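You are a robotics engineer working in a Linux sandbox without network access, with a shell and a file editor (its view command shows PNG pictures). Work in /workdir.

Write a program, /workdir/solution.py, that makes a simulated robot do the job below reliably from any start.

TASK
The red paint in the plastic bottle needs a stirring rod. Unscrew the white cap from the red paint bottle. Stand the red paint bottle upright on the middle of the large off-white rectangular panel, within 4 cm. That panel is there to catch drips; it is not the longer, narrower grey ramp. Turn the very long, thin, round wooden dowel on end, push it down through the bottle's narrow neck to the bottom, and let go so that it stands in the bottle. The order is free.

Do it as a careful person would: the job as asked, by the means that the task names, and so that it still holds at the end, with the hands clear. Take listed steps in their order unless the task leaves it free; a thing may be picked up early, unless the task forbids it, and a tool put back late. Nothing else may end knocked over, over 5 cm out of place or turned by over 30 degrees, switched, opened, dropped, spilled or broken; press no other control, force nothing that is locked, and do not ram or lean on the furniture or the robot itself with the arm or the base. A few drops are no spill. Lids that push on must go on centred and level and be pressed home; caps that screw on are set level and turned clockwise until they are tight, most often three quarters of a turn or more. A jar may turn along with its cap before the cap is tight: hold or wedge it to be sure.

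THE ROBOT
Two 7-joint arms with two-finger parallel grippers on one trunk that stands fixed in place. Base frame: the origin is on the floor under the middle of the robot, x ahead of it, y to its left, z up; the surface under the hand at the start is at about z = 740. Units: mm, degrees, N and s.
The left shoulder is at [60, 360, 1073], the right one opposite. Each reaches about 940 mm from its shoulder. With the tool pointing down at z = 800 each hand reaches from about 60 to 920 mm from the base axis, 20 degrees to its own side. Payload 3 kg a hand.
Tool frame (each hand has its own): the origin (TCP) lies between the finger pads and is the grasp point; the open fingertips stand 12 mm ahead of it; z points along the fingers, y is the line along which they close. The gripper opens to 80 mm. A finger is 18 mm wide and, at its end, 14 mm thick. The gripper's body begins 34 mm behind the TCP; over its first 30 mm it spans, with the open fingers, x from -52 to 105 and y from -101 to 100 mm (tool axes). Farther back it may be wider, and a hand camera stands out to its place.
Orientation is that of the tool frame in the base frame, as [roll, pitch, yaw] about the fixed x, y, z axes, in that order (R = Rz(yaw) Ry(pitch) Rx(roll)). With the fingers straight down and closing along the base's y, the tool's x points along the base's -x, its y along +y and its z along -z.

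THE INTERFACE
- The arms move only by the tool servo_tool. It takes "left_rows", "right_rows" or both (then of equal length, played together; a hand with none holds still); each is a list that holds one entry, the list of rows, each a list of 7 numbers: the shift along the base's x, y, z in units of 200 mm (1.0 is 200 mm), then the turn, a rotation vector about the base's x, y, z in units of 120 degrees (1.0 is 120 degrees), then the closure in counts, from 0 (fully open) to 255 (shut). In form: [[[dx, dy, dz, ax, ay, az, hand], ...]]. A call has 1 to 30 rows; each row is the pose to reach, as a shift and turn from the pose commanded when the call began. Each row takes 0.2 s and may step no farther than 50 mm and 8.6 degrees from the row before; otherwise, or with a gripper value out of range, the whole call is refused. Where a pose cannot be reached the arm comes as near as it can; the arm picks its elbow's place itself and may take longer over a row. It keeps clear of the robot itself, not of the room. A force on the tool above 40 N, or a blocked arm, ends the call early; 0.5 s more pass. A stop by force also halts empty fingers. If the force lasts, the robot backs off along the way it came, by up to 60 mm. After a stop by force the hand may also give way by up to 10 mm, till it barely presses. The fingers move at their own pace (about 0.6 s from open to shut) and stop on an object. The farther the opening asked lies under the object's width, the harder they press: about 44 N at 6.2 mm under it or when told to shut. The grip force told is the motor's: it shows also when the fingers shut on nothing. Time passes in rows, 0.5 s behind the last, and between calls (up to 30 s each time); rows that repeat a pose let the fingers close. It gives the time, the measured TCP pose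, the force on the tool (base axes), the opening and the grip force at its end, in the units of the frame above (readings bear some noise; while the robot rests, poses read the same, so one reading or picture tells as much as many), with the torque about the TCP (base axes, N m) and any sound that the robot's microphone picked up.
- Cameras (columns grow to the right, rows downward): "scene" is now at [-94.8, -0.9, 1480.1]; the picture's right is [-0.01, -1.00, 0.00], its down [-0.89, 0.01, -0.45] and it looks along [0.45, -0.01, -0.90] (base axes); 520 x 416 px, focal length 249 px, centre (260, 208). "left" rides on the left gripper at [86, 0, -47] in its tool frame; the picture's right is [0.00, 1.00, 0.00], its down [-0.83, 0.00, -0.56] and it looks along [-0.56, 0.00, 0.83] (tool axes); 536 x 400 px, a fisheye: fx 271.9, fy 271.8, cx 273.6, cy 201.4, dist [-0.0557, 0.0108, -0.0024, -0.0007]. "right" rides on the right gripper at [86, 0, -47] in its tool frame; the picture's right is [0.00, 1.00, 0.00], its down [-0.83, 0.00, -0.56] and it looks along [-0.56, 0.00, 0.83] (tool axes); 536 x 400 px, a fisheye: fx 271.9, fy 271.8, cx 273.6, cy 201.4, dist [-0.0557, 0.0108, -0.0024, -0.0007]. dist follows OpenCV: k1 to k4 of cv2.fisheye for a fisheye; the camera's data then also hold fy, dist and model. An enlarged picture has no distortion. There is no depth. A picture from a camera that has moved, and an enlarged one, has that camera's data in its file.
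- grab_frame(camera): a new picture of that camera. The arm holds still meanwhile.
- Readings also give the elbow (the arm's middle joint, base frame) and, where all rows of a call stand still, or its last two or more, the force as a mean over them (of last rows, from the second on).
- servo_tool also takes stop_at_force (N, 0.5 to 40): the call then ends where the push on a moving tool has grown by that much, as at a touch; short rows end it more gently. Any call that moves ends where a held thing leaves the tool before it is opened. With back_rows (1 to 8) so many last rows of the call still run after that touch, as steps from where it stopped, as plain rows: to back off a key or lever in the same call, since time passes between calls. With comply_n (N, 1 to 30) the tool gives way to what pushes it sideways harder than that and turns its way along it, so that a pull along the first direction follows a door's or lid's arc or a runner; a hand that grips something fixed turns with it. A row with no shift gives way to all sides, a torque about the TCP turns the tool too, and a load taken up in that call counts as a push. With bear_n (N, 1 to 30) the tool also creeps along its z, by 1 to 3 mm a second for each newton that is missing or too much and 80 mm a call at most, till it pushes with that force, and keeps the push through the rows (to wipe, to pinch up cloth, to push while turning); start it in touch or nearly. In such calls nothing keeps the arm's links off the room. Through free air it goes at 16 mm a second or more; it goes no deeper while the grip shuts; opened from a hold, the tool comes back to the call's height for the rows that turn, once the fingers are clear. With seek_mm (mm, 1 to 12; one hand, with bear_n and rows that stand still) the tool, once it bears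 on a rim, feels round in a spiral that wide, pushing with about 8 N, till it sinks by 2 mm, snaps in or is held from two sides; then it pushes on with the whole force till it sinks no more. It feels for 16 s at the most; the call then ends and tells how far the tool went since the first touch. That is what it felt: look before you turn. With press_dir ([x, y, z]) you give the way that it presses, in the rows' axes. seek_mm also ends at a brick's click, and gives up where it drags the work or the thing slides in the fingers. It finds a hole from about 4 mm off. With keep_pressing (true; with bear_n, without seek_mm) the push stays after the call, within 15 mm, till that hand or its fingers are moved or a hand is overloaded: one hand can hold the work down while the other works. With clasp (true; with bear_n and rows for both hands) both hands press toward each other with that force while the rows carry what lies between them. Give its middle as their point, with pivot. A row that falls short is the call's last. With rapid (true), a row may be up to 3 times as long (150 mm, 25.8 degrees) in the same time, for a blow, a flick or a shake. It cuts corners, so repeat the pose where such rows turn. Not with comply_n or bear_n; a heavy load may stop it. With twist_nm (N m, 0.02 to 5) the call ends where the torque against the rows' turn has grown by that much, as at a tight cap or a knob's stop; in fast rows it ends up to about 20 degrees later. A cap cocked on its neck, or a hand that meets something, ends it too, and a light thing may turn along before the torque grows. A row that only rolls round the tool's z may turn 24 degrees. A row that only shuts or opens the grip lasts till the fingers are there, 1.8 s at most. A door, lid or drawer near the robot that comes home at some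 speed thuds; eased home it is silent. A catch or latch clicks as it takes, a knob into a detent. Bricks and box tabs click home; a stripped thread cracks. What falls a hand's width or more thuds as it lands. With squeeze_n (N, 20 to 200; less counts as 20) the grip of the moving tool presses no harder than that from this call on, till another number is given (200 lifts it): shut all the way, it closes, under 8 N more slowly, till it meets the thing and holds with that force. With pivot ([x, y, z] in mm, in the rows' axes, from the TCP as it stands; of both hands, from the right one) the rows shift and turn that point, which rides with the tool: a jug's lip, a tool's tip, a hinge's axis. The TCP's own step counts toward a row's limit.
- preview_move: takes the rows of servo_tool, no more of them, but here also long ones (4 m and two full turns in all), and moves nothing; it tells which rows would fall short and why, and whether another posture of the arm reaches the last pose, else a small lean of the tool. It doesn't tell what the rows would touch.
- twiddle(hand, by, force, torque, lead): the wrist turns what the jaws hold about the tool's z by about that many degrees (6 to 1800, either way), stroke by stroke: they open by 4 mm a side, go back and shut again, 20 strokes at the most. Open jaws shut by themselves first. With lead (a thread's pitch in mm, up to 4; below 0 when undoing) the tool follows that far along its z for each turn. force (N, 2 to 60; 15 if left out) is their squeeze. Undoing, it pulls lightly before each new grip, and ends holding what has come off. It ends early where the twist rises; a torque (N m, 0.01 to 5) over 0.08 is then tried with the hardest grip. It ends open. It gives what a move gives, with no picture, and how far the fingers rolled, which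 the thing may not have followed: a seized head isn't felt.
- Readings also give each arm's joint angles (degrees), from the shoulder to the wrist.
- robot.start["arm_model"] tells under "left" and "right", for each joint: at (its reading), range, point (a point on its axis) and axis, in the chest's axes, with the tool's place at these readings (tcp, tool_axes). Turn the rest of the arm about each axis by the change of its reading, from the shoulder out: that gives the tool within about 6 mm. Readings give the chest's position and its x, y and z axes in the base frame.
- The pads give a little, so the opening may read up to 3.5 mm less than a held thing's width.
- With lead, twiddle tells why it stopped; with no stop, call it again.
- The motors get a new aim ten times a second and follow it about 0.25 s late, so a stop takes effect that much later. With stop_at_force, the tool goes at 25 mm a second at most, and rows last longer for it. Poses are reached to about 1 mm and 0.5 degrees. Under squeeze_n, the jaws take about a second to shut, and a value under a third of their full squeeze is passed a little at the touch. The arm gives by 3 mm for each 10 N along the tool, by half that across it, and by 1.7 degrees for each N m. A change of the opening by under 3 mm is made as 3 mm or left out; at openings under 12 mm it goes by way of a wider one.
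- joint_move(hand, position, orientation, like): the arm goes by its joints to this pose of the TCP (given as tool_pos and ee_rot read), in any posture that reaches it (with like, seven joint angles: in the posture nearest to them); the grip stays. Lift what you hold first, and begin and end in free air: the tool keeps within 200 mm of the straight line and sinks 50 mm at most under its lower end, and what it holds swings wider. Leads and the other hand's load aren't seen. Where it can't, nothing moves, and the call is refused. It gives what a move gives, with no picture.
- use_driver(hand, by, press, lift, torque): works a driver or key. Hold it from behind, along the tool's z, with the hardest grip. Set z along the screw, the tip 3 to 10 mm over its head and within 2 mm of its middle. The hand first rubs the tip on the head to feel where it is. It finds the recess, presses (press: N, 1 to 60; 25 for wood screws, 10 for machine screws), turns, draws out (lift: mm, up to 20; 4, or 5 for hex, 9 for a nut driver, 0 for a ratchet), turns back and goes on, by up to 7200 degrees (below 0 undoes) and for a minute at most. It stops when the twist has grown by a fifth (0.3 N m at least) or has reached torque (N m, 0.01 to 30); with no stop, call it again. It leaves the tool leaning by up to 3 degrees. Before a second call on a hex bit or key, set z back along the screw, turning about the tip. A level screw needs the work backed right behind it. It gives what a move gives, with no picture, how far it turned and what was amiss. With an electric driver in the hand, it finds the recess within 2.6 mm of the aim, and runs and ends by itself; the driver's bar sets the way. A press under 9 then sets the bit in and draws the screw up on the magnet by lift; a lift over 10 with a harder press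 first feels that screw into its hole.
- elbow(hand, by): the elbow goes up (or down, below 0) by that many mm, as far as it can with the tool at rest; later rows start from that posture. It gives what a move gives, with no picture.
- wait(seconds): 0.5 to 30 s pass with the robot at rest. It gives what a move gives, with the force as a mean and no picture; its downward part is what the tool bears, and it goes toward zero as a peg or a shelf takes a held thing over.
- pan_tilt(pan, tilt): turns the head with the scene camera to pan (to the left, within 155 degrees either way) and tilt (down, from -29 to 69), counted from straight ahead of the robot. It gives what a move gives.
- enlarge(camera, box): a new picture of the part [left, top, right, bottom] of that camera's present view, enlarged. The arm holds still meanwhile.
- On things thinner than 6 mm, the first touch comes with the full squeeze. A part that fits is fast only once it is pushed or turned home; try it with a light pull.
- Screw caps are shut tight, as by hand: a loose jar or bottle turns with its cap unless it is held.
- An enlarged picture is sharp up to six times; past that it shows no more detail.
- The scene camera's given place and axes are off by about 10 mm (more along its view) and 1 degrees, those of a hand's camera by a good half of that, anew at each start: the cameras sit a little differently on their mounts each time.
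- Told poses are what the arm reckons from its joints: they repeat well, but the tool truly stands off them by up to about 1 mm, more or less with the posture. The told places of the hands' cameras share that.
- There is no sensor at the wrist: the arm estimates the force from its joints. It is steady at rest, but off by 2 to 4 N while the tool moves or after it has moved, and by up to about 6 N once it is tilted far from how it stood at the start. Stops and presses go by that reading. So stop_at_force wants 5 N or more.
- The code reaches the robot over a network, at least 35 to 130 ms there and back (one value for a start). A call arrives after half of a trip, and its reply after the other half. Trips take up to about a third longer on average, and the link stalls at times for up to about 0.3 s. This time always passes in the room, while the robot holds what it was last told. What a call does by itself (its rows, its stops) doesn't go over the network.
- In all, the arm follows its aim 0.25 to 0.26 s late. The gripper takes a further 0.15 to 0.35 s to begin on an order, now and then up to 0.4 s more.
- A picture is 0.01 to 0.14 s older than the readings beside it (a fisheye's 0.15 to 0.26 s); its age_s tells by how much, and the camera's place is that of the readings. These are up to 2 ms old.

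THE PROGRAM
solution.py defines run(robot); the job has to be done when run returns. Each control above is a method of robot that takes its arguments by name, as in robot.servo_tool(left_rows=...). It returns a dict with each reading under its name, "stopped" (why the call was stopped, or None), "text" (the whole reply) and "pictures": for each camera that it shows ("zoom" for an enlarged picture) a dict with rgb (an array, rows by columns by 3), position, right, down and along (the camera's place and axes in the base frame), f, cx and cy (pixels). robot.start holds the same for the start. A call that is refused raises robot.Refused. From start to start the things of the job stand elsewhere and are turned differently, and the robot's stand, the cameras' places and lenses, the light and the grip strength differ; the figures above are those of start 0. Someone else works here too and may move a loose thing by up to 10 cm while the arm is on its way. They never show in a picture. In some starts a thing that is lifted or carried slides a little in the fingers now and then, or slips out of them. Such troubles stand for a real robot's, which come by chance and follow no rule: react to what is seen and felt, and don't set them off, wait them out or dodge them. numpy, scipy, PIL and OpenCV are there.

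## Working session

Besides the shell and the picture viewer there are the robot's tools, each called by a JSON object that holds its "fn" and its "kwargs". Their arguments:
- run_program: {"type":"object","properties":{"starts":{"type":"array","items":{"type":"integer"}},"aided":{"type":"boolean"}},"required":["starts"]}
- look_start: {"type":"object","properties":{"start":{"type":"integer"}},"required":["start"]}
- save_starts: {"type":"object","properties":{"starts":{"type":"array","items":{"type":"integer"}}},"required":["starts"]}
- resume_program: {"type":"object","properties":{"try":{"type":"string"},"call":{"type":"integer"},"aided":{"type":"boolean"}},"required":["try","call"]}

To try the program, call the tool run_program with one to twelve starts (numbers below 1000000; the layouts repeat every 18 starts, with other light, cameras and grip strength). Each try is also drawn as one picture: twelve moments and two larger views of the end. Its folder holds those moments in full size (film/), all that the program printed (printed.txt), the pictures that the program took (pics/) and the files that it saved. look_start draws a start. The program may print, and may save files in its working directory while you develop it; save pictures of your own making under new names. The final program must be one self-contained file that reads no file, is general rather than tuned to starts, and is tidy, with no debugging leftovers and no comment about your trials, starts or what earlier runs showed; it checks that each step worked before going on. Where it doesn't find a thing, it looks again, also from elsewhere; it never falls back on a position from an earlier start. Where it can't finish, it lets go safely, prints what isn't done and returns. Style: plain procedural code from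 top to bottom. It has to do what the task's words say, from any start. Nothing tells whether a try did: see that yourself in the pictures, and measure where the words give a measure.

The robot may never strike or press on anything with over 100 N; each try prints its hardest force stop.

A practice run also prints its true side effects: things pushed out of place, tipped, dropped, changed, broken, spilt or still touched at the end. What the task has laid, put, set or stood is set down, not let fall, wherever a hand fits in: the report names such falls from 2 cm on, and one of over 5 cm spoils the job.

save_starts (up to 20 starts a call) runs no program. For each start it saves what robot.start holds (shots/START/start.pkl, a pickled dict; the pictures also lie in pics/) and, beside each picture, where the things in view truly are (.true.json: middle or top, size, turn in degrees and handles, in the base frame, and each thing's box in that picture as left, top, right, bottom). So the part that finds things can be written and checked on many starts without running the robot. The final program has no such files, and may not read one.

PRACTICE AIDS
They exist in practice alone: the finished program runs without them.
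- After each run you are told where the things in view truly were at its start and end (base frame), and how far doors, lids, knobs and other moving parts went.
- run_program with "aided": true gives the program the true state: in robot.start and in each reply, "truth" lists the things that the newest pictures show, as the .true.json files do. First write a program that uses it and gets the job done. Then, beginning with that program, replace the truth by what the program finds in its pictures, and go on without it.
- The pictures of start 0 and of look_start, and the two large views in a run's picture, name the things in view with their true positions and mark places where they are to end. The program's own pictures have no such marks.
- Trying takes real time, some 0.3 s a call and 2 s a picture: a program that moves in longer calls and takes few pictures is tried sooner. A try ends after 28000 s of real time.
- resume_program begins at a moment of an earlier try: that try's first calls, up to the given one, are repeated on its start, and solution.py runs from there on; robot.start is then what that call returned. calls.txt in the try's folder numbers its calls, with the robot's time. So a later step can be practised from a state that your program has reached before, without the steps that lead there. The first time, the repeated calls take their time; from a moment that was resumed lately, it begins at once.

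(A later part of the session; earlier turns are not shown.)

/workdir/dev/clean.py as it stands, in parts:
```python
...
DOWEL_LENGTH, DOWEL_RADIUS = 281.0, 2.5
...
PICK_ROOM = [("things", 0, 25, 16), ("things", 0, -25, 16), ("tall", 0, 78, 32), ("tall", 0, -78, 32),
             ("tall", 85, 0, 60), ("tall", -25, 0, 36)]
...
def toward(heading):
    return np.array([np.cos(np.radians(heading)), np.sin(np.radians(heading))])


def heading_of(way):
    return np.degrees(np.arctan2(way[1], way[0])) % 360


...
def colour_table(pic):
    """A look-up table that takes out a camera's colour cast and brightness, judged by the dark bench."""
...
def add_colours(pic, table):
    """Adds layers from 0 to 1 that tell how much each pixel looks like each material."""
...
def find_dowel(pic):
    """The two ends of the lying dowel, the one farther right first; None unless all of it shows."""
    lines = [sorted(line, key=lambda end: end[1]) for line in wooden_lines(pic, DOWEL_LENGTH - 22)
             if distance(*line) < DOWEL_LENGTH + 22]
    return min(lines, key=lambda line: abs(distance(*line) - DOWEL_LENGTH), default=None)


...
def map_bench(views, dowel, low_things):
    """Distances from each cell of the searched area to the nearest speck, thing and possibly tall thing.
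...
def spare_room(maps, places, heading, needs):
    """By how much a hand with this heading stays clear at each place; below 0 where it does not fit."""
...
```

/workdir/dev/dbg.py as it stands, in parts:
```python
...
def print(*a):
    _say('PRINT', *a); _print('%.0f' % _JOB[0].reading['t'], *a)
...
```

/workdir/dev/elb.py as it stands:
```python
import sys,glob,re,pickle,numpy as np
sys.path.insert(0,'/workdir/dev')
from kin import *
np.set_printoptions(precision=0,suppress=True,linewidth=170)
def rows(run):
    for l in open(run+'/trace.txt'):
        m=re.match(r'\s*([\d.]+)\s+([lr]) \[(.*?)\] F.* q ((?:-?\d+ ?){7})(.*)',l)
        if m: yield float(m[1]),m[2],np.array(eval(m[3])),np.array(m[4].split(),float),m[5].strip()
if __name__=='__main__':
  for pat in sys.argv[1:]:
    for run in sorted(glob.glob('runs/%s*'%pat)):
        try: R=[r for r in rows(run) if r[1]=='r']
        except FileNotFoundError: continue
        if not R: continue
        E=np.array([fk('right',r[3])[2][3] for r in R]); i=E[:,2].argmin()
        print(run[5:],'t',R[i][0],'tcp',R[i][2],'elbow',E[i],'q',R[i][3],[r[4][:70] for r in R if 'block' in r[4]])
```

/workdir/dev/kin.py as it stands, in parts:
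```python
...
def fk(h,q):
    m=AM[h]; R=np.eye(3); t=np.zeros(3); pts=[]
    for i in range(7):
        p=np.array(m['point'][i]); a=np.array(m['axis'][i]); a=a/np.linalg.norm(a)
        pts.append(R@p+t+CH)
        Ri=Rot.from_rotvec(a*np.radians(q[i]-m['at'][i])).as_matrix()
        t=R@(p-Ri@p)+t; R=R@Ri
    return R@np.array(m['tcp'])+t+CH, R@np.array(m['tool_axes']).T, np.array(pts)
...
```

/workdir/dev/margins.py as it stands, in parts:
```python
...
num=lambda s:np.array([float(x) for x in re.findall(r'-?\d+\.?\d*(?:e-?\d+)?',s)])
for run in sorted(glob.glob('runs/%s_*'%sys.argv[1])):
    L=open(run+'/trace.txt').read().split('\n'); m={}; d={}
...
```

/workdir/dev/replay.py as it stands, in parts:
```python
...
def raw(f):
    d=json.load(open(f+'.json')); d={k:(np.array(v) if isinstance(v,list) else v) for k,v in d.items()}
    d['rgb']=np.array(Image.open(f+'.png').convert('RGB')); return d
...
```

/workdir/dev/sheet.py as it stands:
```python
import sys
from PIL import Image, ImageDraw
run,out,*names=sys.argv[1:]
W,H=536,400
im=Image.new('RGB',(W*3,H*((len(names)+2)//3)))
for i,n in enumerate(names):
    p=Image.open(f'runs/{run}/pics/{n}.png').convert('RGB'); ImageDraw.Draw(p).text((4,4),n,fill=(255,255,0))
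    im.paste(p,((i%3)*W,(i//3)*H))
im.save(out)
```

{"fn": "run_program", "kwargs": {"starts": [848,849,850,851,852,853,854,855,856,857,858,859]}}

```text
start 848: the program ran to its end; ended at 224 s after 137 calls; force stops 0; side effects: none; picture: runs/076_start848/film.png
truly, at the start (base frame, mm): red paint bottle middle [481.0, 37.0, 806.0], turned -3.0 degrees; spare floor panel middle [492.0, 364.0, 744.0], turned -66.0 degrees; wooden dowel middle [450.0, -222.0, 742.0], turned -30.0 degrees; lid middle [481.0, 37.0, 862.0], turned -3.0 degrees; paint brush middle [764.0, 291.0, 745.0], turned 5.0 degrees; paint stirrer middle [791.0, 334.0, 744.0], turned -10.0 degrees; spare wheel middle [670.0, -245.0, 751.0], turned -90.0 degrees; yellow duster middle [773.0, 156.0, 740.0], its own corners [[673.0, 260.0, 741.0], [667.0, 62.0, 741.0], [866.0, 56.0, 742.0], [872.0, 253.0, 741.0]], 100% lying open; mixing cup middle [870.0, 430.0, 770.0], turned -90.0 degrees
truly, at the end (base frame, mm): red paint bottle middle [492.0, 368.0, 814.0], turned -7.0 degrees; spare floor panel middle [492.0, 364.0, 744.0], turned -66.0 degrees; wooden dowel middle [493.0, 361.0, 892.0], turned -179.0 degrees; lid middle [456.0, -69.0, 754.0], turned -119.0 degrees; model skip middle [680.0, 5.0, 763.0], turned 0.0 degrees; spare wheel middle [670.0, -245.0, 751.0], turned -90.0 degrees; model timber middle [735.0, -138.0, 747.0], turned -85.0 degrees; model timber middle [760.0, -75.0, 747.0], turned -104.0 degrees; model timber middle [750.0, -160.0, 747.0], turned -86.0 degrees
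truly, parts that move: near cab door turns from 0 (shut) to 80 (open) degrees: 0 at the start, 0 to 0 on the way, 0 at the end; far cab door turns from 0 (shut) to 80 (open) degrees: 0 at the start, 0 to 0 on the way, 0 at the end; truck front wheels turns from 0 (shut) to 360 (open) degrees: -0 at the start, -0 to -0 on the way, -0 at the end
The open bottle stands on the panel with the dowel in it.

start 849: the program ran to its end; ended at 256 s after 159 calls; force stops 0; side effects: none; picture: runs/076_start849/film.png
truly, at the start (base frame, mm): red paint bottle middle [401.0, 151.0, 806.0], turned 122.0 degrees; spare floor panel middle [465.0, 431.0, 744.0], turned -24.0 degrees; wooden dowel middle [450.0, -172.0, 742.0], turned -30.0 degrees; lid middle [401.0, 151.0, 862.0], turned 121.0 degrees; model skip middle [680.0, 55.0, 763.0], turned 0.0 degrees; model timber middle [735.0, -88.0, 747.0], turned -85.0 degrees; model timber middle [760.0, -25.0, 747.0], turned -104.0 degrees; model timber middle [750.0, -110.0, 747.0], turned -86.0 degrees; spare wheel middle [670.0, -195.0, 751.0], turned -90.0 degrees; cup of nuts middle [805.0, 65.0, 770.0], turned -90.0 degrees; model pallet middle [775.0, -205.0, 745.0], turned -99.0 degrees; blue model drum middle [895.0, -100.0, 771.0], turned -90.0 degrees; green battery middle [680.0, -300.0, 750.0], turned -86.0 degrees; blue model drum middle [908.0, -58.0, 771.0], turned -20.0 degrees
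truly, at the end (base frame, mm): red paint bottle middle [457.0, 425.0, 814.0], turned 122.0 degrees; spare floor panel middle [465.0, 431.0, 744.0], turned -24.0 degrees; wooden dowel middle [457.0, 431.0, 892.0], turned -180.0 degrees; lid middle [429.0, -71.0, 754.0], turned 6.0 degrees; model skip middle [680.0, 55.0, 763.0], turned 0.0 degrees; spare wheel middle [670.0, -195.0, 751.0], turned -90.0 degrees; model timber middle [735.0, -88.0, 747.0], turned -85.0 degrees; model timber middle [750.0, -110.0, 747.0], turned -86.0 degrees; model timber middle [760.0, -25.0, 747.0], turned -104.0 degrees
truly, parts that move: near cab door turns from 0 (shut) to 80 (open) degrees: 0 at the start, 0 to 0 on the way, 0 at the end; far cab door turns from 0 (shut) to 80 (open) degrees: 0 at the start, 0 to 0 on the way, 0 at the end; truck front wheels turns from 0 (shut) to 360 (open) degrees: -0 at the start, -0 to -0 on the way, -0 at the end
The open bottle stands on the panel with the dowel in it.

start 850: the program ran to its end; ended at 254 s after 158 calls; force stops 0; side effects: none; picture: runs/076_start850/film.png
truly, at the start (base frame, mm): red paint bottle middle [567.0, -95.0, 806.0], turned 23.0 degrees; spare floor panel middle [435.0, 119.0, 744.0], turned -74.0 degrees; wooden dowel middle [450.0, -272.0, 742.0], turned -30.0 degrees; lid middle [567.0, -95.0, 862.0], turned 23.0 degrees; paint brush middle [764.0, 241.0, 745.0], turned 5.0 degrees; yellow duster middle [773.0, 106.0, 740.0], its own corners [[673.0, 210.0, 741.0], [667.0, 12.0, 741.0], [866.0, 6.0, 742.0], [872.0, 203.0, 741.0]], 100% lying open; model skip middle [680.0, -45.0, 763.0], turned 0.0 degrees; paint stirrer middle [791.0, 284.0, 744.0], turned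 -10.0 degrees; far cab door middle [549.0, -595.0, 899.0], turned to 0.0 degrees (shut 0.0, open 80.0); cup of nuts middle [805.0, -35.0, 770.0], turned -90.0 degrees; near cab door middle [375.0, -595.0, 899.0], turned to 0.0 degrees (shut 0.0, open 80.0); paint pot middle [895.0, 290.0, 763.0], turned -90.0 degrees
truly, at the end (base frame, mm): red paint bottle middle [437.0, 113.0, 814.0], turned 22.0 degrees; spare floor panel middle [435.0, 119.0, 744.0], turned -74.0 degrees; wooden dowel middle [436.0, 120.0, 892.0], turned -173.0 degrees; lid middle [419.0, -175.0, 754.0], turned -90.0 degrees; stray screw middle [632.0, -107.0, 742.0], turned -106.0 degrees; model skip middle [680.0, -45.0, 763.0], turned 0.0 degrees; spare wheel middle [670.0, -295.0, 751.0], turned -90.0 degrees; model timber middle [735.0, -188.0, 747.0], turned -85.0 degrees; model timber middle [750.0, -210.0, 747.0], turned -86.0 degrees; model timber middle [760.0, -125.0, 747.0], turned -104.0 degrees
truly, parts that move: far cab door turns from 0 (shut) to 80 (open) degrees: 0 at the start, 0 to 0 on the way, 0 at the end; near cab door turns from 0 (shut) to 80 (open) degrees: 0 at the start, 0 to 0 on the way, 0 at the end; truck front wheels turns from 0 (shut) to 360 (open) degrees: -0 at the start, -0 to -0 on the way, -0 at the end
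The open bottle stands on the panel with the dowel in it.

start 851: the program ran to its end; ended at 245 s after 151 calls; force stops 0; side effects: none; picture: runs/076_start851/film.png
truly, at the start (base frame, mm): red paint bottle middle [412.0, 50.0, 806.0], turned 3.0 degrees; spare floor panel middle [476.0, 311.0, 744.0], turned 21.0 degrees; wooden dowel middle [450.0, -222.0, 742.0], turned -30.0 degrees; far cab door middle [549.0, -545.0, 899.0], turned to 0.0 degrees (shut 0.0, open 80.0); spare wheel middle [670.0, -245.0, 751.0], turned -90.0 degrees; green battery middle [680.0, -350.0, 750.0], turned -86.0 degrees; model timber middle [750.0, -160.0, 747.0], turned -86.0 degrees; model pallet middle [775.0, -255.0, 745.0], turned -99.0 degrees; model timber middle [735.0, -138.0, 747.0], turned -85.0 degrees
truly, at the end (base frame, mm): red paint bottle middle [466.0, 307.0, 814.0], turned 9.0 degrees; spare floor panel middle [476.0, 311.0, 744.0], turned 21.0 degrees; wooden dowel middle [460.0, 307.0, 892.0], turned -176.0 degrees; lid middle [459.0, -72.0, 754.0], turned -113.0 degrees; model skip middle [680.0, 5.0, 763.0], turned 0.0 degrees; spare wheel middle [670.0, -245.0, 751.0], turned -90.0 degrees; model timber middle [735.0, -138.0, 747.0], turned -85.0 degrees; model timber middle [760.0, -75.0, 747.0], turned -104.0 degrees; model timber middle [750.0, -160.0, 747.0], turned -86.0 degrees
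truly, parts that move: far cab door turns from 0 (shut) to 80 (open) degrees: 0 at the start, 0 to 0 on the way, 0 at the end; near cab door turns from 0 (shut) to 80 (open) degrees: 0 at the start, 0 to 0 on the way, 0 at the end; truck front wheels turns from 0 (shut) to 360 (open) degrees: -0 at the start, -0 to -0 on the way, -0 at the end
The open bottle stands on the panel with the dowel in it.

start 852: the program ran to its end; ended at 250 s after 157 calls; force stops 0; side effects: none; picture: runs/076_start852/film.png
truly, at the start (base frame, mm): red paint bottle middle [568.0, 34.0, 806.0], turned -50.0 degrees; spare floor panel middle [455.0, 440.0, 744.0], turned 146.0 degrees; wooden dowel middle [450.0, -272.0, 742.0], turned -30.0 degrees; lid middle [568.0, 34.0, 862.0], turned -50.0 degrees; model skip middle [680.0, -45.0, 763.0], turned 0.0 degrees; model timber middle [735.0, -188.0, 747.0], turned -85.0 degrees; model timber middle [760.0, -125.0, 747.0], turned -104.0 degrees; model timber middle [750.0, -210.0, 747.0], turned -86.0 degrees; spare wheel middle [670.0, -295.0, 751.0], turned -90.0 degrees; cup of nuts middle [805.0, -35.0, 770.0], turned -90.0 degrees; stray screw middle [614.0, 493.0, 742.0], turned -111.0 degrees; model pallet middle [775.0, -305.0, 745.0], turned -99.0 degrees; blue model drum middle [895.0, -200.0, 771.0], turned -90.0 degrees; blue model drum middle [908.0, -158.0, 771.0], turned -20.0 degrees; green battery middle [680.0, -400.0, 750.0], turned -86.0 degrees; paint brush middle [764.0, 241.0, 745.0], turned 5.0 degrees
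truly, at the end (base frame, mm): red paint bottle middle [456.0, 434.0, 814.0], turned -47.0 degrees; spare floor panel middle [455.0, 440.0, 744.0], turned 146.0 degrees; wooden dowel middle [450.0, 433.0, 892.0], turned 178.0 degrees; lid middle [459.0, -71.0, 754.0], turned -161.0 degrees; model skip middle [680.0, -45.0, 763.0], turned 0.0 degrees; model timber middle [735.0, -188.0, 747.0], turned -85.0 degrees; model timber middle [760.0, -125.0, 747.0], turned -104.0 degrees
truly, parts that move: near cab door turns from 0 (shut) to 80 (open) degrees: 0 at the start, 0 to 0 on the way, 0 at the end; far cab door turns from 0 (shut) to 80 (open) degrees: 0 at the start, 0 to 0 on the way, 0 at the end; truck front wheels turns from 0 (shut) to 360 (open) degrees: -0 at the start, -0 to -0 on the way, -0 at the end; drill switch turns from 0 (shut) to 24 (open) degrees: -0 at the start, -0 to -0 on the way, -0 at the end
The open bottle stands on the panel with the dowel in it.

start 853: the program ran to its end; ended at 281 s after 180 calls; force stops 0; side effects: none; picture: runs/076_start853/film.png
truly, at the start (base frame, mm): red paint bottle middle [454.0, 20.0, 806.0], turned -114.0 degrees; spare floor panel middle [496.0, 521.0, 744.0], turned -42.0 degrees; wooden dowel middle [500.0, -172.0, 742.0], turned -30.0 degrees; lid middle [454.0, 20.0, 862.0], turned -114.0 degrees; spare wheel middle [720.0, -195.0, 751.0], turned -90.0 degrees; model skip middle [730.0, 55.0, 763.0], turned 0.0 degrees; model timber middle [785.0, -88.0, 747.0], turned -85.0 degrees; model timber middle [800.0, -110.0, 747.0], turned -86.0 degrees; paint brush middle [814.0, 341.0, 745.0], turned 5.0 degrees
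truly, at the end (base frame, mm): red paint bottle middle [487.0, 521.0, 814.0], turned -110.0 degrees; spare floor panel middle [496.0, 521.0, 744.0], turned -42.0 degrees; wooden dowel middle [494.0, 521.0, 892.0], turned 180.0 degrees; lid middle [474.0, -70.0, 754.0], turned 131.0 degrees; model skip middle [730.0, 55.0, 763.0], turned 0.0 degrees; spare wheel middle [720.0, -195.0, 751.0], turned -90.0 degrees; model timber middle [785.0, -88.0, 747.0], turned -85.0 degrees
truly, parts that move: near cab door turns from 0 (shut) to 80 (open) degrees: 0 at the start, 0 to 0 on the way, 0 at the end; far cab door turns from 0 (shut) to 80 (open) degrees: 0 at the start, 0 to 0 on the way, 0 at the end; truck front wheels turns from 0 (shut) to 360 (open) degrees: -0 at the start, -0 to -0 on the way, -0 at the end
The open bottle stands on the panel with the dowel in it.

start 854: the program ran to its end; ended at 257 s after 157 calls; force stops 0; side effects: none; picture: runs/076_start854/film.png
truly, at the start (base frame, mm): red paint bottle middle [564.0, -103.0, 806.0], turned 85.0 degrees; spare floor panel middle [414.0, 382.0, 744.0], turned -178.0 degrees; wooden dowel middle [450.0, -272.0, 742.0], turned -30.0 degrees; lid middle [564.0, -103.0, 862.0], turned 85.0 degrees; far cab door middle [549.0, -595.0, 899.0], turned to 0.0 degrees (shut 0.0, open 80.0); spare wheel middle [670.0, -295.0, 751.0], turned -90.0 degrees; near cab door middle [375.0, -595.0, 899.0], turned to 0.0 degrees (shut 0.0, open 80.0); green battery middle [680.0, -400.0, 750.0], turned -86.0 degrees; model timber middle [735.0, -188.0, 747.0], turned -85.0 degrees; model timber middle [750.0, -210.0, 747.0], turned -86.0 degrees; model pallet middle [775.0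, -305.0, 745.0], turned -99.0 degrees; model skip middle [680.0, -45.0, 763.0], turned 0.0 degrees; model truck middle [462.0, -807.0, 885.0], turned -90.0 degrees
truly, at the end (base frame, mm): red paint bottle middle [413.0, 385.0, 814.0], turned 82.0 degrees; spare floor panel middle [414.0, 382.0, 744.0], turned -178.0 degrees; wooden dowel middle [412.0, 392.0, 892.0], turned -179.0 degrees; lid middle [460.0, -67.0, 754.0], turned -32.0 degrees; model skip middle [680.0, -45.0, 763.0], turned 0.0 degrees; model timber middle [735.0, -188.0, 747.0], turned -85.0 degrees; model timber middle [760.0, -125.0, 747.0], turned -104.0 degrees
truly, parts that move: far cab door turns from 0 (shut) to 80 (open) degrees: 0 at the start, 0 to 0 on the way, 0 at the end; near cab door turns from 0 (shut) to 80 (open) degrees: 0 at the start, 0 to 0 on the way, 0 at the end; truck front wheels turns from 0 (shut) to 360 (open) degrees: -0 at the start, -0 to -0 on the way, -0 at the end
The open bottle stands on the panel with the dowel in it.

start 855: the program ran to its end; ended at 272 s after 166 calls; force stops 0; side effects: none; picture: runs/076_start855/film.png
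truly, at the start (base frame, mm): red paint bottle middle [415.0, 277.0, 806.0], turned -8.0 degrees; spare floor panel middle [456.0, 525.0, 744.0], turned 139.0 degrees; wooden dowel middle [450.0, -222.0, 742.0], turned -30.0 degrees; lid middle [415.0, 277.0, 862.0], turned -8.0 degrees; model skip middle [680.0, 5.0, 763.0], turned 0.0 degrees; cup of nuts middle [805.0, 15.0, 770.0], turned -90.0 degrees; model timber middle [760.0, -75.0, 747.0], turned -104.0 degrees; yellow duster middle [773.0, 156.0, 740.0], its own corners [[673.0, 260.0, 741.0], [667.0, 62.0, 741.0], [866.0, 56.0, 742.0], [872.0, 253.0, 741.0]], 100% lying open
truly, at the end (base frame, mm): red paint bottle middle [448.0, 520.0, 814.0], turned -11.0 degrees; spare floor panel middle [456.0, 525.0, 744.0], turned 139.0 degrees; wooden dowel middle [444.0, 524.0, 892.0], turned 179.0 degrees; lid middle [449.0, -67.0, 754.0], turned -124.0 degrees; model skip middle [680.0, 5.0, 763.0], turned 0.0 degrees; spare wheel middle [670.0, -245.0, 751.0], turned -90.0 degrees; model timber middle [735.0, -138.0, 747.0], turned -85.0 degrees
truly, parts that move: near cab door turns from 0 (shut) to 80 (open) degrees: 0 at the start, 0 to 0 on the way, 0 at the end; far cab door turns from 0 (shut) to 80 (open) degrees: 0 at the start, 0 to 0 on the way, 0 at the end; truck front wheels turns from 0 (shut) to 360 (open) degrees: -0 at the start, -0 to -0 on the way, -0 at the end; drill switch turns from 0 (shut) to 24 (open) degrees: -0 at the start, -0 to -0 on the way, -0 at the end
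The open bottle stands on the panel with the dowel in it.

start 856: the program ran to its end; ended at 257 s after 170 calls; force stops 0; side effects: none; picture: runs/076_start856/film.png
truly, at the start (base frame, mm): red paint bottle middle [534.0, 103.0, 806.0], turned 145.0 degrees; spare floor panel middle [465.0, 285.0, 744.0], turned -127.0 degrees; wooden dowel middle [450.0, -222.0, 742.0], turned -30.0 degrees; lid middle [534.0, 103.0, 862.0], turned 145.0 degrees
truly, at the end (base frame, mm): red paint bottle middle [464.0, 281.0, 814.0], turned 145.0 degrees; spare floor panel middle [465.0, 285.0, 744.0], turned -127.0 degrees; wooden dowel middle [464.0, 275.0, 892.0], turned -179.0 degrees; lid middle [459.0, -70.0, 754.0], turned 30.0 degrees; model skip middle [680.0, 5.0, 763.0], turned 0.0 degrees; spare wheel middle [670.0, -245.0, 751.0], turned -90.0 degrees; model timber middle [735.0, -138.0, 747.0], turned -85.0 degrees; model timber middle [760.0, -75.0, 747.0], turned -104.0 degrees; model timber middle [750.0, -160.0, 747.0], turned -86.0 degrees
truly, parts that move: near cab door turns from 0 (shut) to 80 (open) degrees: 0 at the start, 0 to 0 on the way, 0 at the end; far cab door turns from 0 (shut) to 80 (open) degrees: 0 at the start, 0 to 0 on the way, 0 at the end; truck front wheels turns from 0 (shut) to 360 (open) degrees: -0 at the start, -0 to -0 on the way, -0 at the end
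Setback: the dowel is not where it was.
The open bottle stands on the panel with the dowel in it.

start 857: the program ran to its end; ended at 292 s after 183 calls; force stops 0; side effects: none; picture: runs/076_start857/film.png
truly, at the start (base frame, mm): red paint bottle middle [578.0, 136.0, 806.0], turned 126.0 degrees; spare floor panel middle [509.0, 434.0, 744.0], turned 58.0 degrees; wooden dowel middle [500.0, -222.0, 742.0], turned -30.0 degrees; lid middle [578.0, 136.0, 862.0], turned 126.0 degrees
truly, at the end (base frame, mm): red paint bottle middle [513.0, 436.0, 814.0], turned 127.0 degrees; spare floor panel middle [509.0, 434.0, 744.0], turned 58.0 degrees; wooden dowel middle [514.0, 442.0, 892.0], turned 180.0 degrees; lid middle [480.0, -68.0, 754.0], turned 10.0 degrees; model skip middle [730.0, 5.0, 763.0], turned 0.0 degrees; spare wheel middle [720.0, -245.0, 751.0], turned -90.0 degrees
truly, parts that move: near cab door turns from 0 (shut) to 80 (open) degrees: 0 at the start, 0 to 0 on the way, 0 at the end; far cab door turns from 0 (shut) to 80 (open) degrees: 0 at the start, 0 to 0 on the way, 0 at the end; truck front wheels turns from 0 (shut) to 360 (open) degrees: -0 at the start, -0 to -0 on the way, 0 at the end; drill switch turns from 0 (shut) to 24 (open) degrees: -0 at the start, -0 to -0 on the way, -0 at the end
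Setback: the dowel is not where it was.
Setback: the right hand met something.
The open bottle stands on the panel with the dowel in it.

start 858: the program ran to its end; ended at 253 s after 156 calls; force stops 0; side effects: none; picture: runs/076_start858/film.png
truly, at the start (base frame, mm): red paint bottle middle [547.0, 92.0, 806.0], turned -95.0 degrees; spare floor panel middle [531.0, 474.0, 744.0], turned -3.0 degrees; wooden dowel middle [500.0, -272.0, 742.0], turned -30.0 degrees; lid middle [547.0, 92.0, 862.0], turned -95.0 degrees; model skip middle [730.0, -45.0, 763.0], turned 0.0 degrees; model timber middle [785.0, -188.0, 747.0], turned -85.0 degrees; spare wheel middle [720.0, -295.0, 751.0], turned -90.0 degrees; model timber middle [810.0, -125.0, 747.0], turned -104.0 degrees; model timber middle [800.0, -210.0, 747.0], turned -86.0 degrees; cup of nuts middle [855.0, -35.0, 770.0], turned -90.0 degrees
truly, at the end (base frame, mm): red paint bottle middle [527.0, 474.0, 814.0], turned -96.0 degrees; spare floor panel middle [531.0, 474.0, 744.0], turned -3.0 degrees; wooden dowel middle [533.0, 473.0, 892.0], turned 177.0 degrees; lid middle [472.0, -71.0, 754.0], turned 148.0 degrees; model skip middle [730.0, -45.0, 763.0], turned 0.0 degrees
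truly, parts that move: near cab door turns from 0 (shut) to 80 (open) degrees: 0 at the start, 0 to 0 on the way, 0 at the end; far cab door turns from 0 (shut) to 80 (open) degrees: 0 at the start, 0 to 0 on the way, 0 at the end; truck front wheels turns from 0 (shut) to 360 (open) degrees: -0 at the start, -0 to -0 on the way, -0 at the end; drill switch turns from 0 (shut) to 24 (open) degrees: -0 at the start, -0 to -0 on the way, -0 at the end
The open bottle stands on the panel with the dowel in it.

start 859: the program ran to its end; ended at 282 s after 175 calls; force stops 0; side effects: none; picture: runs/076_start859/film.png
truly, at the start (base frame, mm): red paint bottle middle [512.0, 330.0, 806.0], turned -118.0 degrees; spare floor panel middle [479.0, 492.0, 744.0], turned -139.0 degrees; wooden dowel middle [500.0, -172.0, 742.0], turned -30.0 degrees; lid middle [512.0, 330.0, 862.0], turned -118.0 degrees
truly, at the end (base frame, mm): red paint bottle middle [479.0, 494.0, 814.0], turned -118.0 degrees; spare floor panel middle [479.0, 492.0, 744.0], turned -139.0 degrees; wooden dowel middle [479.0, 488.0, 892.0], turned -178.0 degrees; lid middle [479.0, -71.0, 754.0], turned 128.0 degrees; model skip middle [730.0, 55.0, 763.0], turned 0.0 degrees; spare wheel middle [720.0, -195.0, 751.0], turned -90.0 degrees; model timber middle [785.0, -88.0, 747.0], turned -85.0 degrees
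truly, parts that move: near cab door turns from 0 (shut) to 80 (open) degrees: 0 at the start, 0 to 0 on the way, 0 at the end; far cab door turns from 0 (shut) to 80 (open) degrees: 0 at the start, 0 to 0 on the way, 0 at the end; truck front wheels turns from 0 (shut) to 360 (open) degrees: -0 at the start, -0 to -0 on the way, -0 at the end
The open bottle stands on the panel with the dowel in it.
```

```bash
cd /workdir; ls runs/076_start857/pics/*.png | xargs -n1 basename | tr '\n' ' '; echo; sed -n 82,125p runs/076_start857/calls.txt | tr '\n' ';'; python3 dev/sheet.py 076_start857 /tmp/s.png $(ls runs/076_start857/pics/1*_right.png | xargs -n1 basename | sed 's/.png//' | head -9)
```

```text
000_left.png 000_right.png 000_scene.png 002_left.png 004_right.png 008_right.png 010_right.png 013_right.png 015_right.png 019_right.png 022_right.png 025_right.png 027_right.png 038_right.png 043_right.png 049_right.png 094_right.png 097_left.png 102_right.png 106_right.png 109_right.png 117_right.png 122_right.png 131_right.png 136_right.png 138_right.png 143_right.png 153_left.png 155_left.png 158_left.png 174_left.png 176_left.png 178_left.png 180_left.png 183_left.png 185_left.png 187_left.png 189_left.png 191_left.png 193_left.png 195_left.png 198_left.png 200_left.png 202_left.png 204_left.png 206_zoom.png 216_left.png 
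82 132.1 s grab_frame;83 133.7 s servo_tool;84 136.8 s servo_tool;85 138.4 s servo_tool;86 138.5 s grab_frame;87 140.9 s servo_tool;88 141.0 s grab_frame;89 142.3 s servo_tool;90 143.5 s servo_tool;91 145.9 s servo_tool;92 147.0 s servo_tool;93 148.8 s servo_tool;94 152.0 s servo_tool;95 152.1 s grab_frame;96 153.6 s servo_tool;97 156.8 s servo_tool;98 158.4 s servo_tool;99 158.4 s grab_frame;100 160.8 s servo_tool;101 161.8 s servo_tool;102 162.9 s servo_tool;103 165.1 s servo_tool;104 166.2 s servo_tool;105 168.0 s servo_tool;106 171.2 s servo_tool;107 171.3 s grab_frame;108 172.8 s servo_tool;109 176.2 s servo_tool;110 177.8 s servo_tool;111 177.8 s grab_frame;112 180.2 s servo_tool;113 180.3 s grab_frame;114 181.5 s servo_tool;115 182.2 s servo_tool;116 184.0 s servo_tool;117 185.2 s servo_tool;118 185.2 s grab_frame;119 186.8 s servo_tool;120 188.5 s servo_tool;121 190.7 s servo_tool;122 192.6 s elbow;123 196.3 s servo_tool;124 200.1 s servo_tool;125 203.9 s servo_tool;
```

View /tmp/s.png

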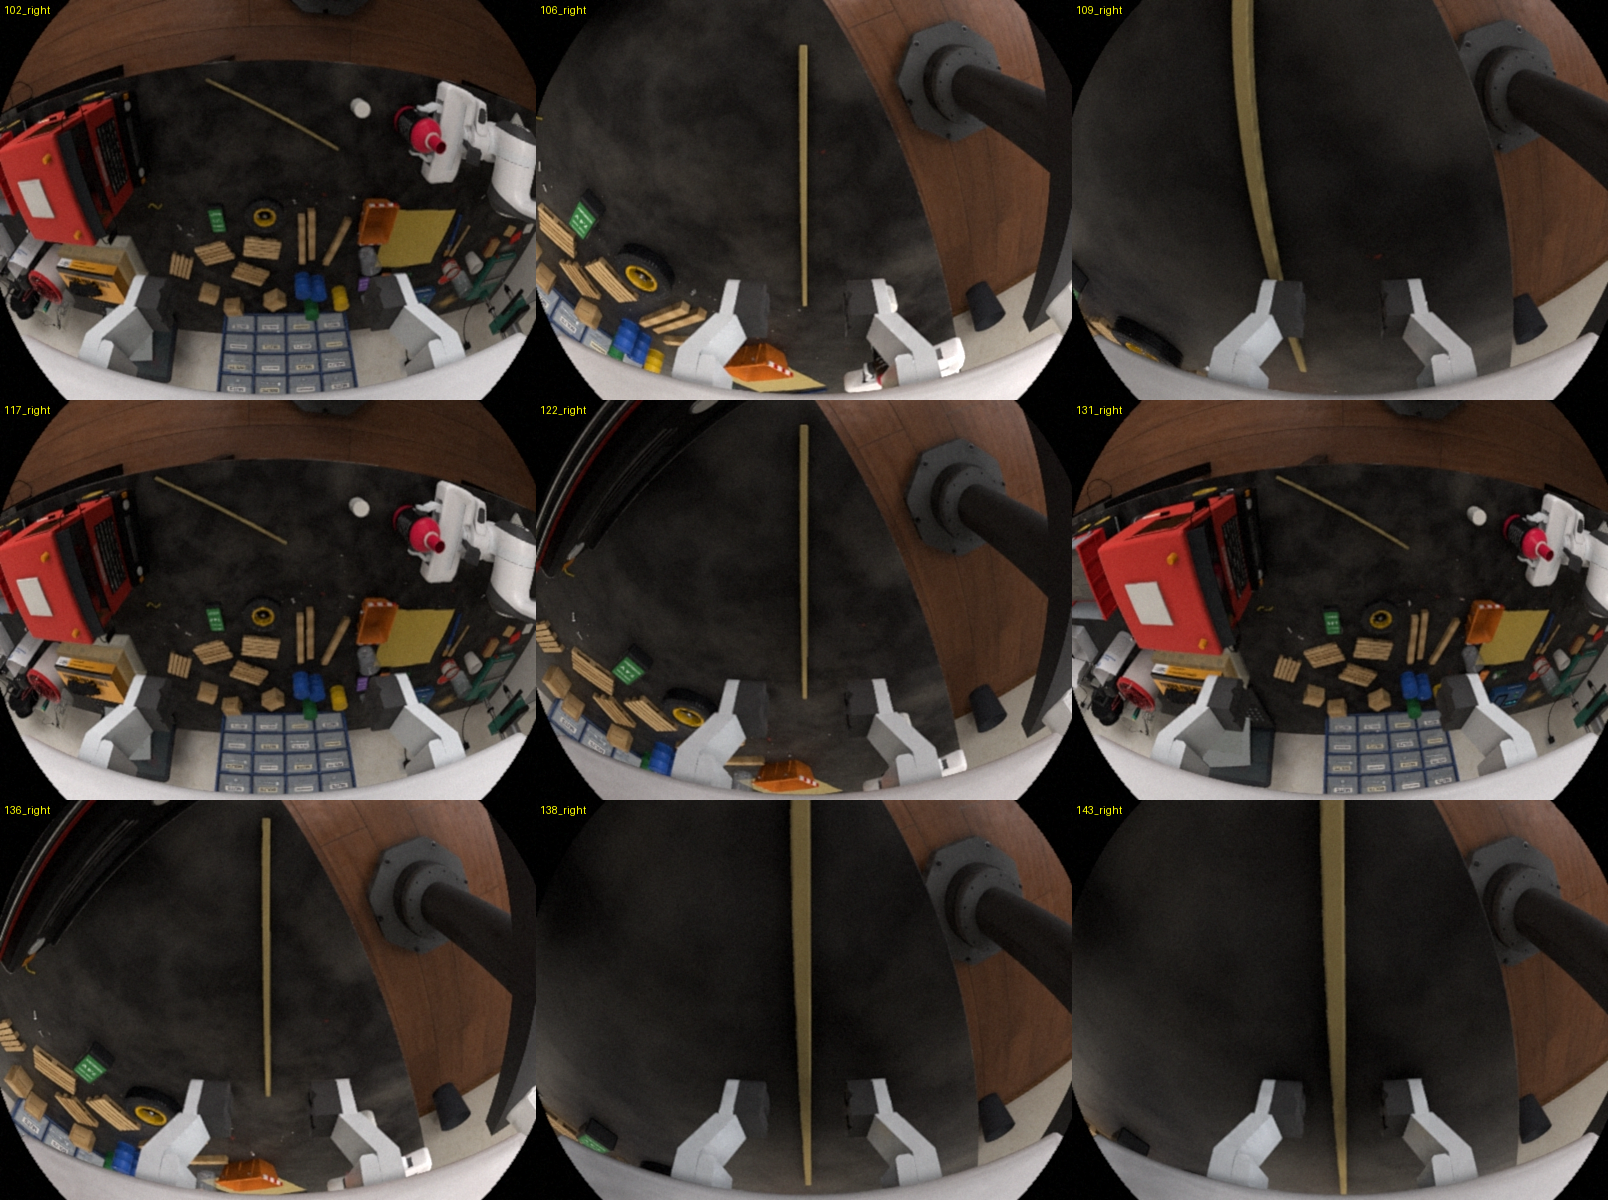

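```bash
cd /workdir; cat > solution.py <<'E'
def run(robot):
    print("\n".join(l for l in robot.start["text"].split("\n") if not l.startswith(("left", "chest", "head"))))
E
```

```text
(no output)
```

{"fn": "resume_program", "kwargs": {"try": "076_start857", "call": 100}}

```text
start 857: the program ran to its end; ended at 161 s after 0 calls; force stops 0; side effects: paint red is still touched; truck is still touched; picture: runs/077_start857/film.png
truly, at the start (base frame, mm): red paint bottle middle [578.0, 136.0, 806.0], turned 126.0 degrees; spare floor panel middle [509.0, 434.0, 744.0], turned 58.0 degrees; wooden dowel middle [500.0, -222.0, 742.0], turned -30.0 degrees; lid middle [578.0, 136.0, 862.0], turned 126.0 degrees
truly, at the end (base frame, mm): red paint bottle middle [501.0, 42.0, 807.0], turned 127.0 degrees; spare floor panel middle [509.0, 434.0, 744.0], turned 58.0 degrees; wooden dowel middle [489.0, -319.0, 742.0], turned -31.0 degrees; lid middle [480.0, -68.0, 754.0], turned 10.0 degrees; truck front wheels middle [512.0, -565.0, 783.0], turned to -0.0 degrees (shut 0.0, open 360.0); near cab door middle [425.0, -545.0, 899.0], turned to 0.0 degrees (shut 0.0, open 80.0); model skip middle [730.0, 5.0, 763.0], turned 0.0 degrees; green battery middle [730.0, -350.0, 750.0], turned -86.0 degrees; spare wheel middle [720.0, -245.0, 751.0], turned -90.0 degrees; model truck middle [512.0, -757.0, 885.0], turned -90.0 degrees; stray screw middle [763.0, -453.0, 742.0], turned -149.0 degrees; stray screw middle [788.0, -429.0, 742.0], turned 55.0 degrees; model timber middle [810.0, -75.0, 747.0], turned -104.0 degrees; model timber middle [785.0, -138.0, 747.0], turned -85.0 degrees; yellow duster middle [823.0, 156.0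, 740.0], its own corners [[723.0, 260.0, 741.0], [717.0, 62.0, 741.0], [916.0, 56.0, 742.0], [922.0, 253.0, 741.0]], 100% lying open; cup of nuts middle [855.0, 15.0, 770.0], turned -90.0 degrees
truly, parts that move: near cab door turns from 0 (shut) to 80 (open) degrees: 0 at the start, 0 to 0 on the way, 0 at the end; far cab door turns from 0 (shut) to 80 (open) degrees: 0 at the start, 0 to 0 on the way, 0 at the end; truck front wheels turns from 0 (shut) to 360 (open) degrees: -0 at the start, -0 to -0 on the way, -0 at the end
t: 160.8
right_tool_pos: [469.4, -350.3, 777.9]
right_ee_rot: [-179.9, -0.1, -120.1]
right_ft_force: [-1.5, -1.5, 2.9]
right_wrist_torque: [0.28, -0.21, 0.15]
right_finger_gap: 30.7
right_grasp_force: 0.0
right_joint angles: [-65.1, 35.2, 54.0, 146.0, -69.6, 30.0, -9.9]
right_elbow: [214.0, -533.1, 1303.1]
right joints allow a turn about the tool's z of: [230.0, -200.0]
the right wrist leant on something, up to 10 N
stops so far: 1
stopped in row 8 (right hand): the arm was blocked; the commanded pose is now the measured one
```

```bash
cd /workdir; cp dev/final_v10.py solution.py; python3 - <<'E'
import sys; sys.path.insert(0,'dev')
from elb import *
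q=np.array([-65.1, 35.2, 54.0, 146.0, -69.6, 30.0, -9.9]); T,_,P=fk('right',q); print('857',T,'wrist',P[4]-T)
for pat in ('041','053','074'):
  for run in sorted(glob.glob('runs/%s_*'%pat)):
    R=[r for r in rows(run) if r[1]=='r']
    I=[k for k,r in enumerate(R) if abs(r[2][2]-930)<2 and R[k-1][2][2]<790]
    if not I: continue
    i=I[-1]; r=R[i-2]; j=max(k for k in range(i) if abs(R[k][2][2]-1020)<2); T,_,P=fk('right',r[3])
    print(run[5:14].replace('start',''),run[14:],'view',R[j-2][3],'1020',R[j][3],'pick',r[2][:2],r[3],'wrist',(P[4]-T)[:2])
E
```

```text
857 [ 470. -351.  778.] wrist [-57. -67. 207.]
041_ 10020 view [-23. -32.  28. 131.  15.  77.  -2.] 1020 [-13. -20.  18. 147.   8.  52. -61.] pick [ 474. -317.] [ -7.  23.   8. 148. -24.   8. -35.] wrist [-87. -36.]
041_ 10028 view [-30. -45.  39. 135.  26.  83.  -3.] 1020 [-18. -32.  33. 153.  21.  55. -61.] pick [ 424. -267.] [-11.  22.  14. 153. -50.   7.  -7.] wrist [-58. -69.]
041_ 10030 view [-41. -50.  40. 136.  30.  87. -14.] 1020 [-31. -36.  38. 154.  26.  58. -72.] pick [ 424. -316.] [-23.  22.  18. 153. -55.   8. -10.] wrist [-63. -66.]
041_ 10042 view [-21. -38.  33. 134.  20.  79.   2.] 1020 [ -9. -28.  23. 153.  14.  54. -57.] pick [ 424. -265.] [ -1.  21.   7. 154. -36.   4. -18.] wrist [-73. -59.]
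041_ 10075 view [-15. -28.  33. 128.  16.  76.  11.] 1020 [ -7. -16.  26. 143.   9.  52. -48.] pick [ 474. -214.] [  2.  25.  11. 144. -27.  11. -20.] wrist [-75. -55.]
041_ 10077 view [-37. -36.  38. 131.  22.  79.  -8.] 1020 [-31. -11.  41. 136.   9.  53. -56.] pick [ 527. -264.] [-16.  30.  22. 136. -38.  17. -21.] wrist [-76. -58.]
041_ 10080 view [-30. -45.  38. 135.  26.  83.  -4.] 1020 [-20. -32.  34. 153.  21.  56. -62.] pick [ 422. -265.] [-11.  22.  15. 153. -50.   7.  -7.] wrist [-58. -71.]
041_ 10087 view [-23. -29.  39. 127.  19.  77.   7.] 1020 [-13. -18.  31. 143.  12.  52. -50.] pick [ 472. -216.] [ -3.  26.  16. 144. -34.  12. -15.] wrist [-65. -64.]
041_ 10102 view [-41. -51.  39. 137.  29.  87. -15.] 1020 [-35. -33.  33. 154.  20.  56. -78.] pick [ 432. -372.] [-27.  22.  15. 153. -50.   7. -23.] wrist [-75. -52.]
041_ 10103 view [-26. -44.  35. 136.  24.  83.  -2.] 1020 [-14. -31.  28. 153.  17.  56. -59.] pick [ 424. -268.] [ -6.  21.  11. 153. -42.   6. -13.] wrist [-68. -64.]
041_ 10120 view [-39. -49.  38. 137.  28.  85. -13.] 1020 [-27. -34.  33. 155.  22.  57. -71.] pick [ 422. -317.] [-19.  22.  14. 154. -52.   6. -13.] wrist [-65. -65.]
041_ 505 view [-10. -48.  25. 142.  18.  83.   4.] 1020 [  2. -39.  14. 161.  10.  56. -51.] pick [ 373. -265.] [ 13.  18.  -4. 163. -30.  -2. -19.] wrist [-71. -55.]
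053_ 10011 view [-28. -43.  42. 132.  28.  83.   2.] 1020 [-17. -30.  38. 150.  21.  56. -56.] pick [ 425. -215.] [ -8.  24.  20. 149. -50.  11.   0.] wrist [-49. -75.]
053_ 10016 view [-28. -44.  31. 138.  21.  82.  -7.] 1020 [-16. -31.  23. 155.  14.  54. -64.] pick [ 424. -316.] [ -7.  21.   6. 156. -38.   3. -24.] wrist [-73. -53.]
053_ 10040 view [-15. -40.  34. 134.  22.  80.   8.] 1020 [ -4. -27.  26. 151.  14.  54. -50.] pick [ 423. -217.] [  3.  22.   9. 152. -34.   6. -13.] wrist [-67. -63.]
053_ 10054 view [ -4. -36.  20. 136.  12.  78.   9.] 1020 [  6. -26.   8. 153.   4.  53. -48.] pick [ 423. -267.] [ 10.  20.   1. 156. -11.   3. -37.] wrist [-86. -33.]
053_ 10096 view [-21. -42.  33. 136.  22.  81.   0.] 1020 [-11. -29.  25. 153.  15.  55. -57.] pick [ 424. -266.] [ -2.  21.   8. 154. -36.   5. -17.] wrist [-70. -58.]
053_ 10107 view [-24. -43.  34. 136.  22.  82.  -1.] 1020 [-13. -29.  27. 153.  16.  54. -58.] pick [ 425. -265.] [ -4.  21.   9. 154. -39.   5. -14.] wrist [-69. -61.]
053_ 10110 view [-26. -35.  31. 133.  18.  78.  -3.] 1020 [-17. -20.  23. 146.  10.  53. -62.] pick [ 475. -317.] [-10.  24.  10. 148. -28.   8. -33.] wrist [-83. -41.]
053_ 10121 view [-24. -41.  36. 134.  23.  82.   1.] 1020 [-13. -29.  27. 153.  16.  54. -58.] pick [ 424. -266.] [ -4.  21.   9. 154. -41.   5. -14.] wrist [-67. -63.]
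053_ 10141 view [-18. -30.  35. 128.  17.  77.   9.] 1020 [ -8. -17.  27. 143.  10.  52. -49.] pick [ 476. -216.] [ -1.  26.  14. 144. -30.  12. -18.] wrist [-67. -58.]
053_ 10144 view [-31. -46.  40. 134.  27.  84.  -4.] 1020 [-21. -32.  35. 153.  22.  56. -62.] pick [ 424. -267.] [-13.  23.  16. 152. -52.   8.  -6.] wrist [-56. -70.]
053_ 10158 view [-32. -46.  34. 137.  24.  83. -10.] 1020 [-21. -32.  28. 154.  18.  56. -67.] pick [ 423. -317.] [-11.  21.   8. 155. -40.   4. -22.] wrist [-75. -53.]
053_ 707 view [-25. -44.  35. 136.  24.  82.  -1.] 1020 [-14. -30.  29. 153.  17.  55. -59.] pick [ 423. -267.] [ -6.  21.  11. 154. -42.   6. -13.] wrist [-64. -63.]
074_ 824 view [-110.   38.  146.  134.  -20.   79.   45.] 1020 [-100.   43.  123.  149.  -39.   64.   -9.] pick [ 422. -217.] [-34.  32.  41. 147. -72.  22.  12.] wrist [-28. -82.]
074_ 825 view [-124.   35.  146.  132.  -19.   78.   30.] 1020 [-120.   43.  119.  146.  -41.   65.  -32.] pick [ 471. -392.] [-65.  38.  47. 143. -74.  28. -12.] wrist [-62. -63.]
074_ 826 view [-116.   42.  148.  136.  -21.   80.   41.] 1020 [-108.   46.  125.  151.  -40.   66.  -13.] pick [ 423. -268.] [-45.  33.  44. 149. -76.  22.   9.] wrist [-33. -85.]
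074_ 827 view [-107.   37.  144.  133.  -20.   79.   46.] 1020 [-98.  43. 123. 148. -39.  64.  -7.] pick [ 423. -217.] [-36.  33.  43. 147. -73.  23.  14.] wrist [-27. -84.]
074_ 828 view [-116.   40.  147.  136.  -21.   80.   41.] 1020 [-108.   46.  124.  151.  -40.   66.  -13.] pick [ 424. -266.] [-45.  33.  44. 149. -75.  23.   8.] wrist [-32. -82.]
074_ 829 view [-32. -60.  37. 141.  31.  91. -10.] 1020 [-19. -46.  36. 160.  29.  62. -67.] pick [ 372. -266.] [-17.  21.  17. 157. -73.   6.  13.] wrist [-32. -85.]
074_ 830 view [-114.   42.  147.  136.  -22.   81.   43.] 1020 [-105.   48.  123.  151.  -43.   67.  -11.] pick [ 423. -267.] [-51.  37.  49. 149. -80.  27.  11.] wrist [-28. -85.]
074_ 831 view [-110.   36.  146.  132.  -19.   78.   45.] 1020 [-101.   40.  125.  148.  -36.   62.   -9.] pick [ 425. -216.] [-27.  29.  36. 147. -67.  18.  11.] wrist [-34. -84.]
074_ 832 view [-125.   44.  148.  138.  -21.   82.   34.] 1020 [-115.   49.  124.  152.  -42.   67.  -20.] pick [ 424. -315.] [-57.  35.  47. 150. -80.  25.   3.] wrist [-39. -80.]
074_ 833 view [-42. -55.  44. 135.  35.  90. -13.] 1020 [-32. -39.  45. 153.  31.  60. -71.] pick [ 422. -267.] [-29.  26.  29. 150. -65.  13.   2.] wrist [-47. -79.]
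074_ 834 view [-123.   45.  148.  138.  -22.   82.   36.] 1020 [-114.   51.  123.  152.  -43.   69.  -18.] pick [ 424. -318.] [-62.  38.  52. 149. -83.  29.   4.] wrist [-42. -79.]
074_ 835 view [-43. -42.  52. 126.  32.  84.  -3.] 1020 [-36. -25.  54. 142.  24.  55. -59.] pick [ 475. -216.] [-20.  30.  30. 141. -54.  18.   0.] wrist [-51. -76.]
```

```bash
cd /workdir; sed -n '/^def map_bench/,/^def choose_place/p' dev/p1_vision.py; cat dev/replay.py | head -20; cat > /tmp/m.py <<'E'
import sys; sys.path.insert(0,'/workdir/dev')
from clean import *
import clean, replay
np.set_printoptions(precision=0,suppress=True,linewidth=170)
run='runs/076_start857'
T=colour_table(replay.raw(run+'/pics/000_right'))
ims=[]
for n in ('117','131'):
    pic=add_colours(replay.raw(run+'/pics/%s_right'%n),T); d=find_dowel(pic); print(d)
    maps=map_bench([(pic,0)],d,[((509,434),120),((480,-68),45)])
    off=np.arange(20.,105,10); end=d[0]; h=heading_of(end-np.mean(d,0))%360
    places=end-np.outer(DOWEL_LENGTH/2-off,toward(h)); print(places[:,1])
    for disc in PICK_ROOM: print(disc,spare_room(maps,places,h,[disc]))
    ims.append(np.clip(maps['tall']*2,0,255).astype(np.uint8))
cv2.imwrite('/tmp/s.png',np.hstack(ims))
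E
python3 /tmp/m.py
```

```text
def map_bench(views, dowel, low_things):
    """Distances from each cell of the searched area to the nearest speck, thing and possibly tall thing.

    views pairs pictures with a mask of pixels to leave out. low_things lists discs (middle, radius).
    The dowel and what lies beyond the bench's near edge count as specks only."""
    points = grid(BENCH, MAP_STEP)
    taken, known = np.zeros((2, *points.shape[:2]), bool)
    for pic, left_out in views:
        taken |= sample(pic, pic["seen"] * (1 - pic["bare"]) * (left_out == 0), points) > 0.5
        known |= sample(pic, pic["seen"], points) > 0.5
    edge = np.argmax((known & ~taken).sum(1) > 0.6 * known.sum(1))
    taken |= ~known
    specks = large_patches(taken, 8)
    things = cv2.morphologyEx(taken.astype(np.uint8), cv2.MORPH_OPEN, np.ones((6, 6), np.uint8))
    things[:edge + 5] = 0
    ends = [tuple(cell(end)[::-1].tolist()) for end in dowel]
    things = cv2.line(things, *ends, 0, int(44 / MAP_STEP)) > 0
    tall = things.copy()
    for middle, radius in low_things:
        tall &= np.linalg.norm(points[..., :2] - middle[:2], axis=2) > radius
    return {name: MAP_STEP * cv2.distanceTransform((~mask).astype(np.uint8), cv2.DIST_L2, 5)
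            for name, mask in (("specks", specks), ("things", things), ("tall", tall))}


def spare_room(maps, places, heading, needs):
    """By how much a hand with this heading stays clear at each place; below 0 where it does not fit."""
    spare = np.inf
    for name, ahead, aside, radius in needs:
        rows, columns = cell(places + ahead * toward(heading) + aside * toward(heading + 90)).T
        spare = np.minimum(spare, maps[name][rows, columns] - radius)
    return spare


def choose_place(maps, bounds, wish, needs):
import sys, json, glob, os
import numpy as np
from PIL import Image
sys.path.insert(0,'/workdir/dev')
from clean import *
np.set_printoptions(precision=1, suppress=True)
_T={}
def load(f, plain=False):
    cam=f.split('_')[-1].replace('zoom','scene'); f0=os.path.dirname(f)+'/000_'+cam
    if f0 not in _T: _T[f0]=colour_table(raw(f0))
    return add_colours(raw(f), np.repeat(np.arange(256,dtype=np.float32)[None,:,None],3,2) if plain else _T[f0])
def raw(f):
    d=json.load(open(f+'.json')); d={k:(np.array(v) if isinstance(v,list) else v) for k,v in d.items()}
    d['rgb']=np.array(Image.open(f+'.png').convert('RGB')); return d
if __name__=='__main__':
    run_, first = sys.argv[1], int(sys.argv[2])
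    ref=None
    for f in sorted(glob.glob('runs/%s/pics/*_left.png'%run_)):
        n=int(os.path.basename(f)[:3])
        if n<first: continue
[array([ 413., -443.]), array([ 554., -202.])]
[-339. -348. -357. -365. -374. -383. -391. -400. -408.]
('things', 0, 25, 16) [101.  94.  85.  78.  71.  62.  58.  54.  50.]
('things', 0, -25, 16) [136. 127. 120. 116. 111. 108. 102.  94.  86.]
('tall', 0, 78, 32) [ 60.  49.  40.  32.  22.  14.   6.  -4. -12.]
('tall', 0, -78, 32) [160. 156. 151. 144. 137. 128. 121. 114. 108.]
('tall', 85, 0, 60) [ 23.  14.   7.  -0.  -9. -13. -15. -18. -15.]
('tall', -25, 0, 36) [117. 110. 101.  94.  87.  80.  71.  67.  63.]
[array([ 412., -444.]), array([ 554., -203.])]
[-340. -349. -357. -366. -375. -383. -392. -400. -409.]
('things', 0, 25, 16) [110. 101.  94.  87.  81.  77.  74.  64.  55.]
('things', 0, -25, 16) [142. 139. 132. 122. 114. 108.  98.  92.  84.]
('tall', 0, 78, 32) [61. 52. 44. 34. 27. 20. 11.  4.  2.]
('tall', 0, -78, 32) [166. 156. 149. 143. 133. 127. 119. 113. 106.]
('tall', 85, 0, 60) [ 19.  12.   5.  -4. -10. -14. -18. -18. -16.]
('tall', -25, 0, 36) [125. 117. 109. 103.  93.  90.  86.  78.  68.]
```

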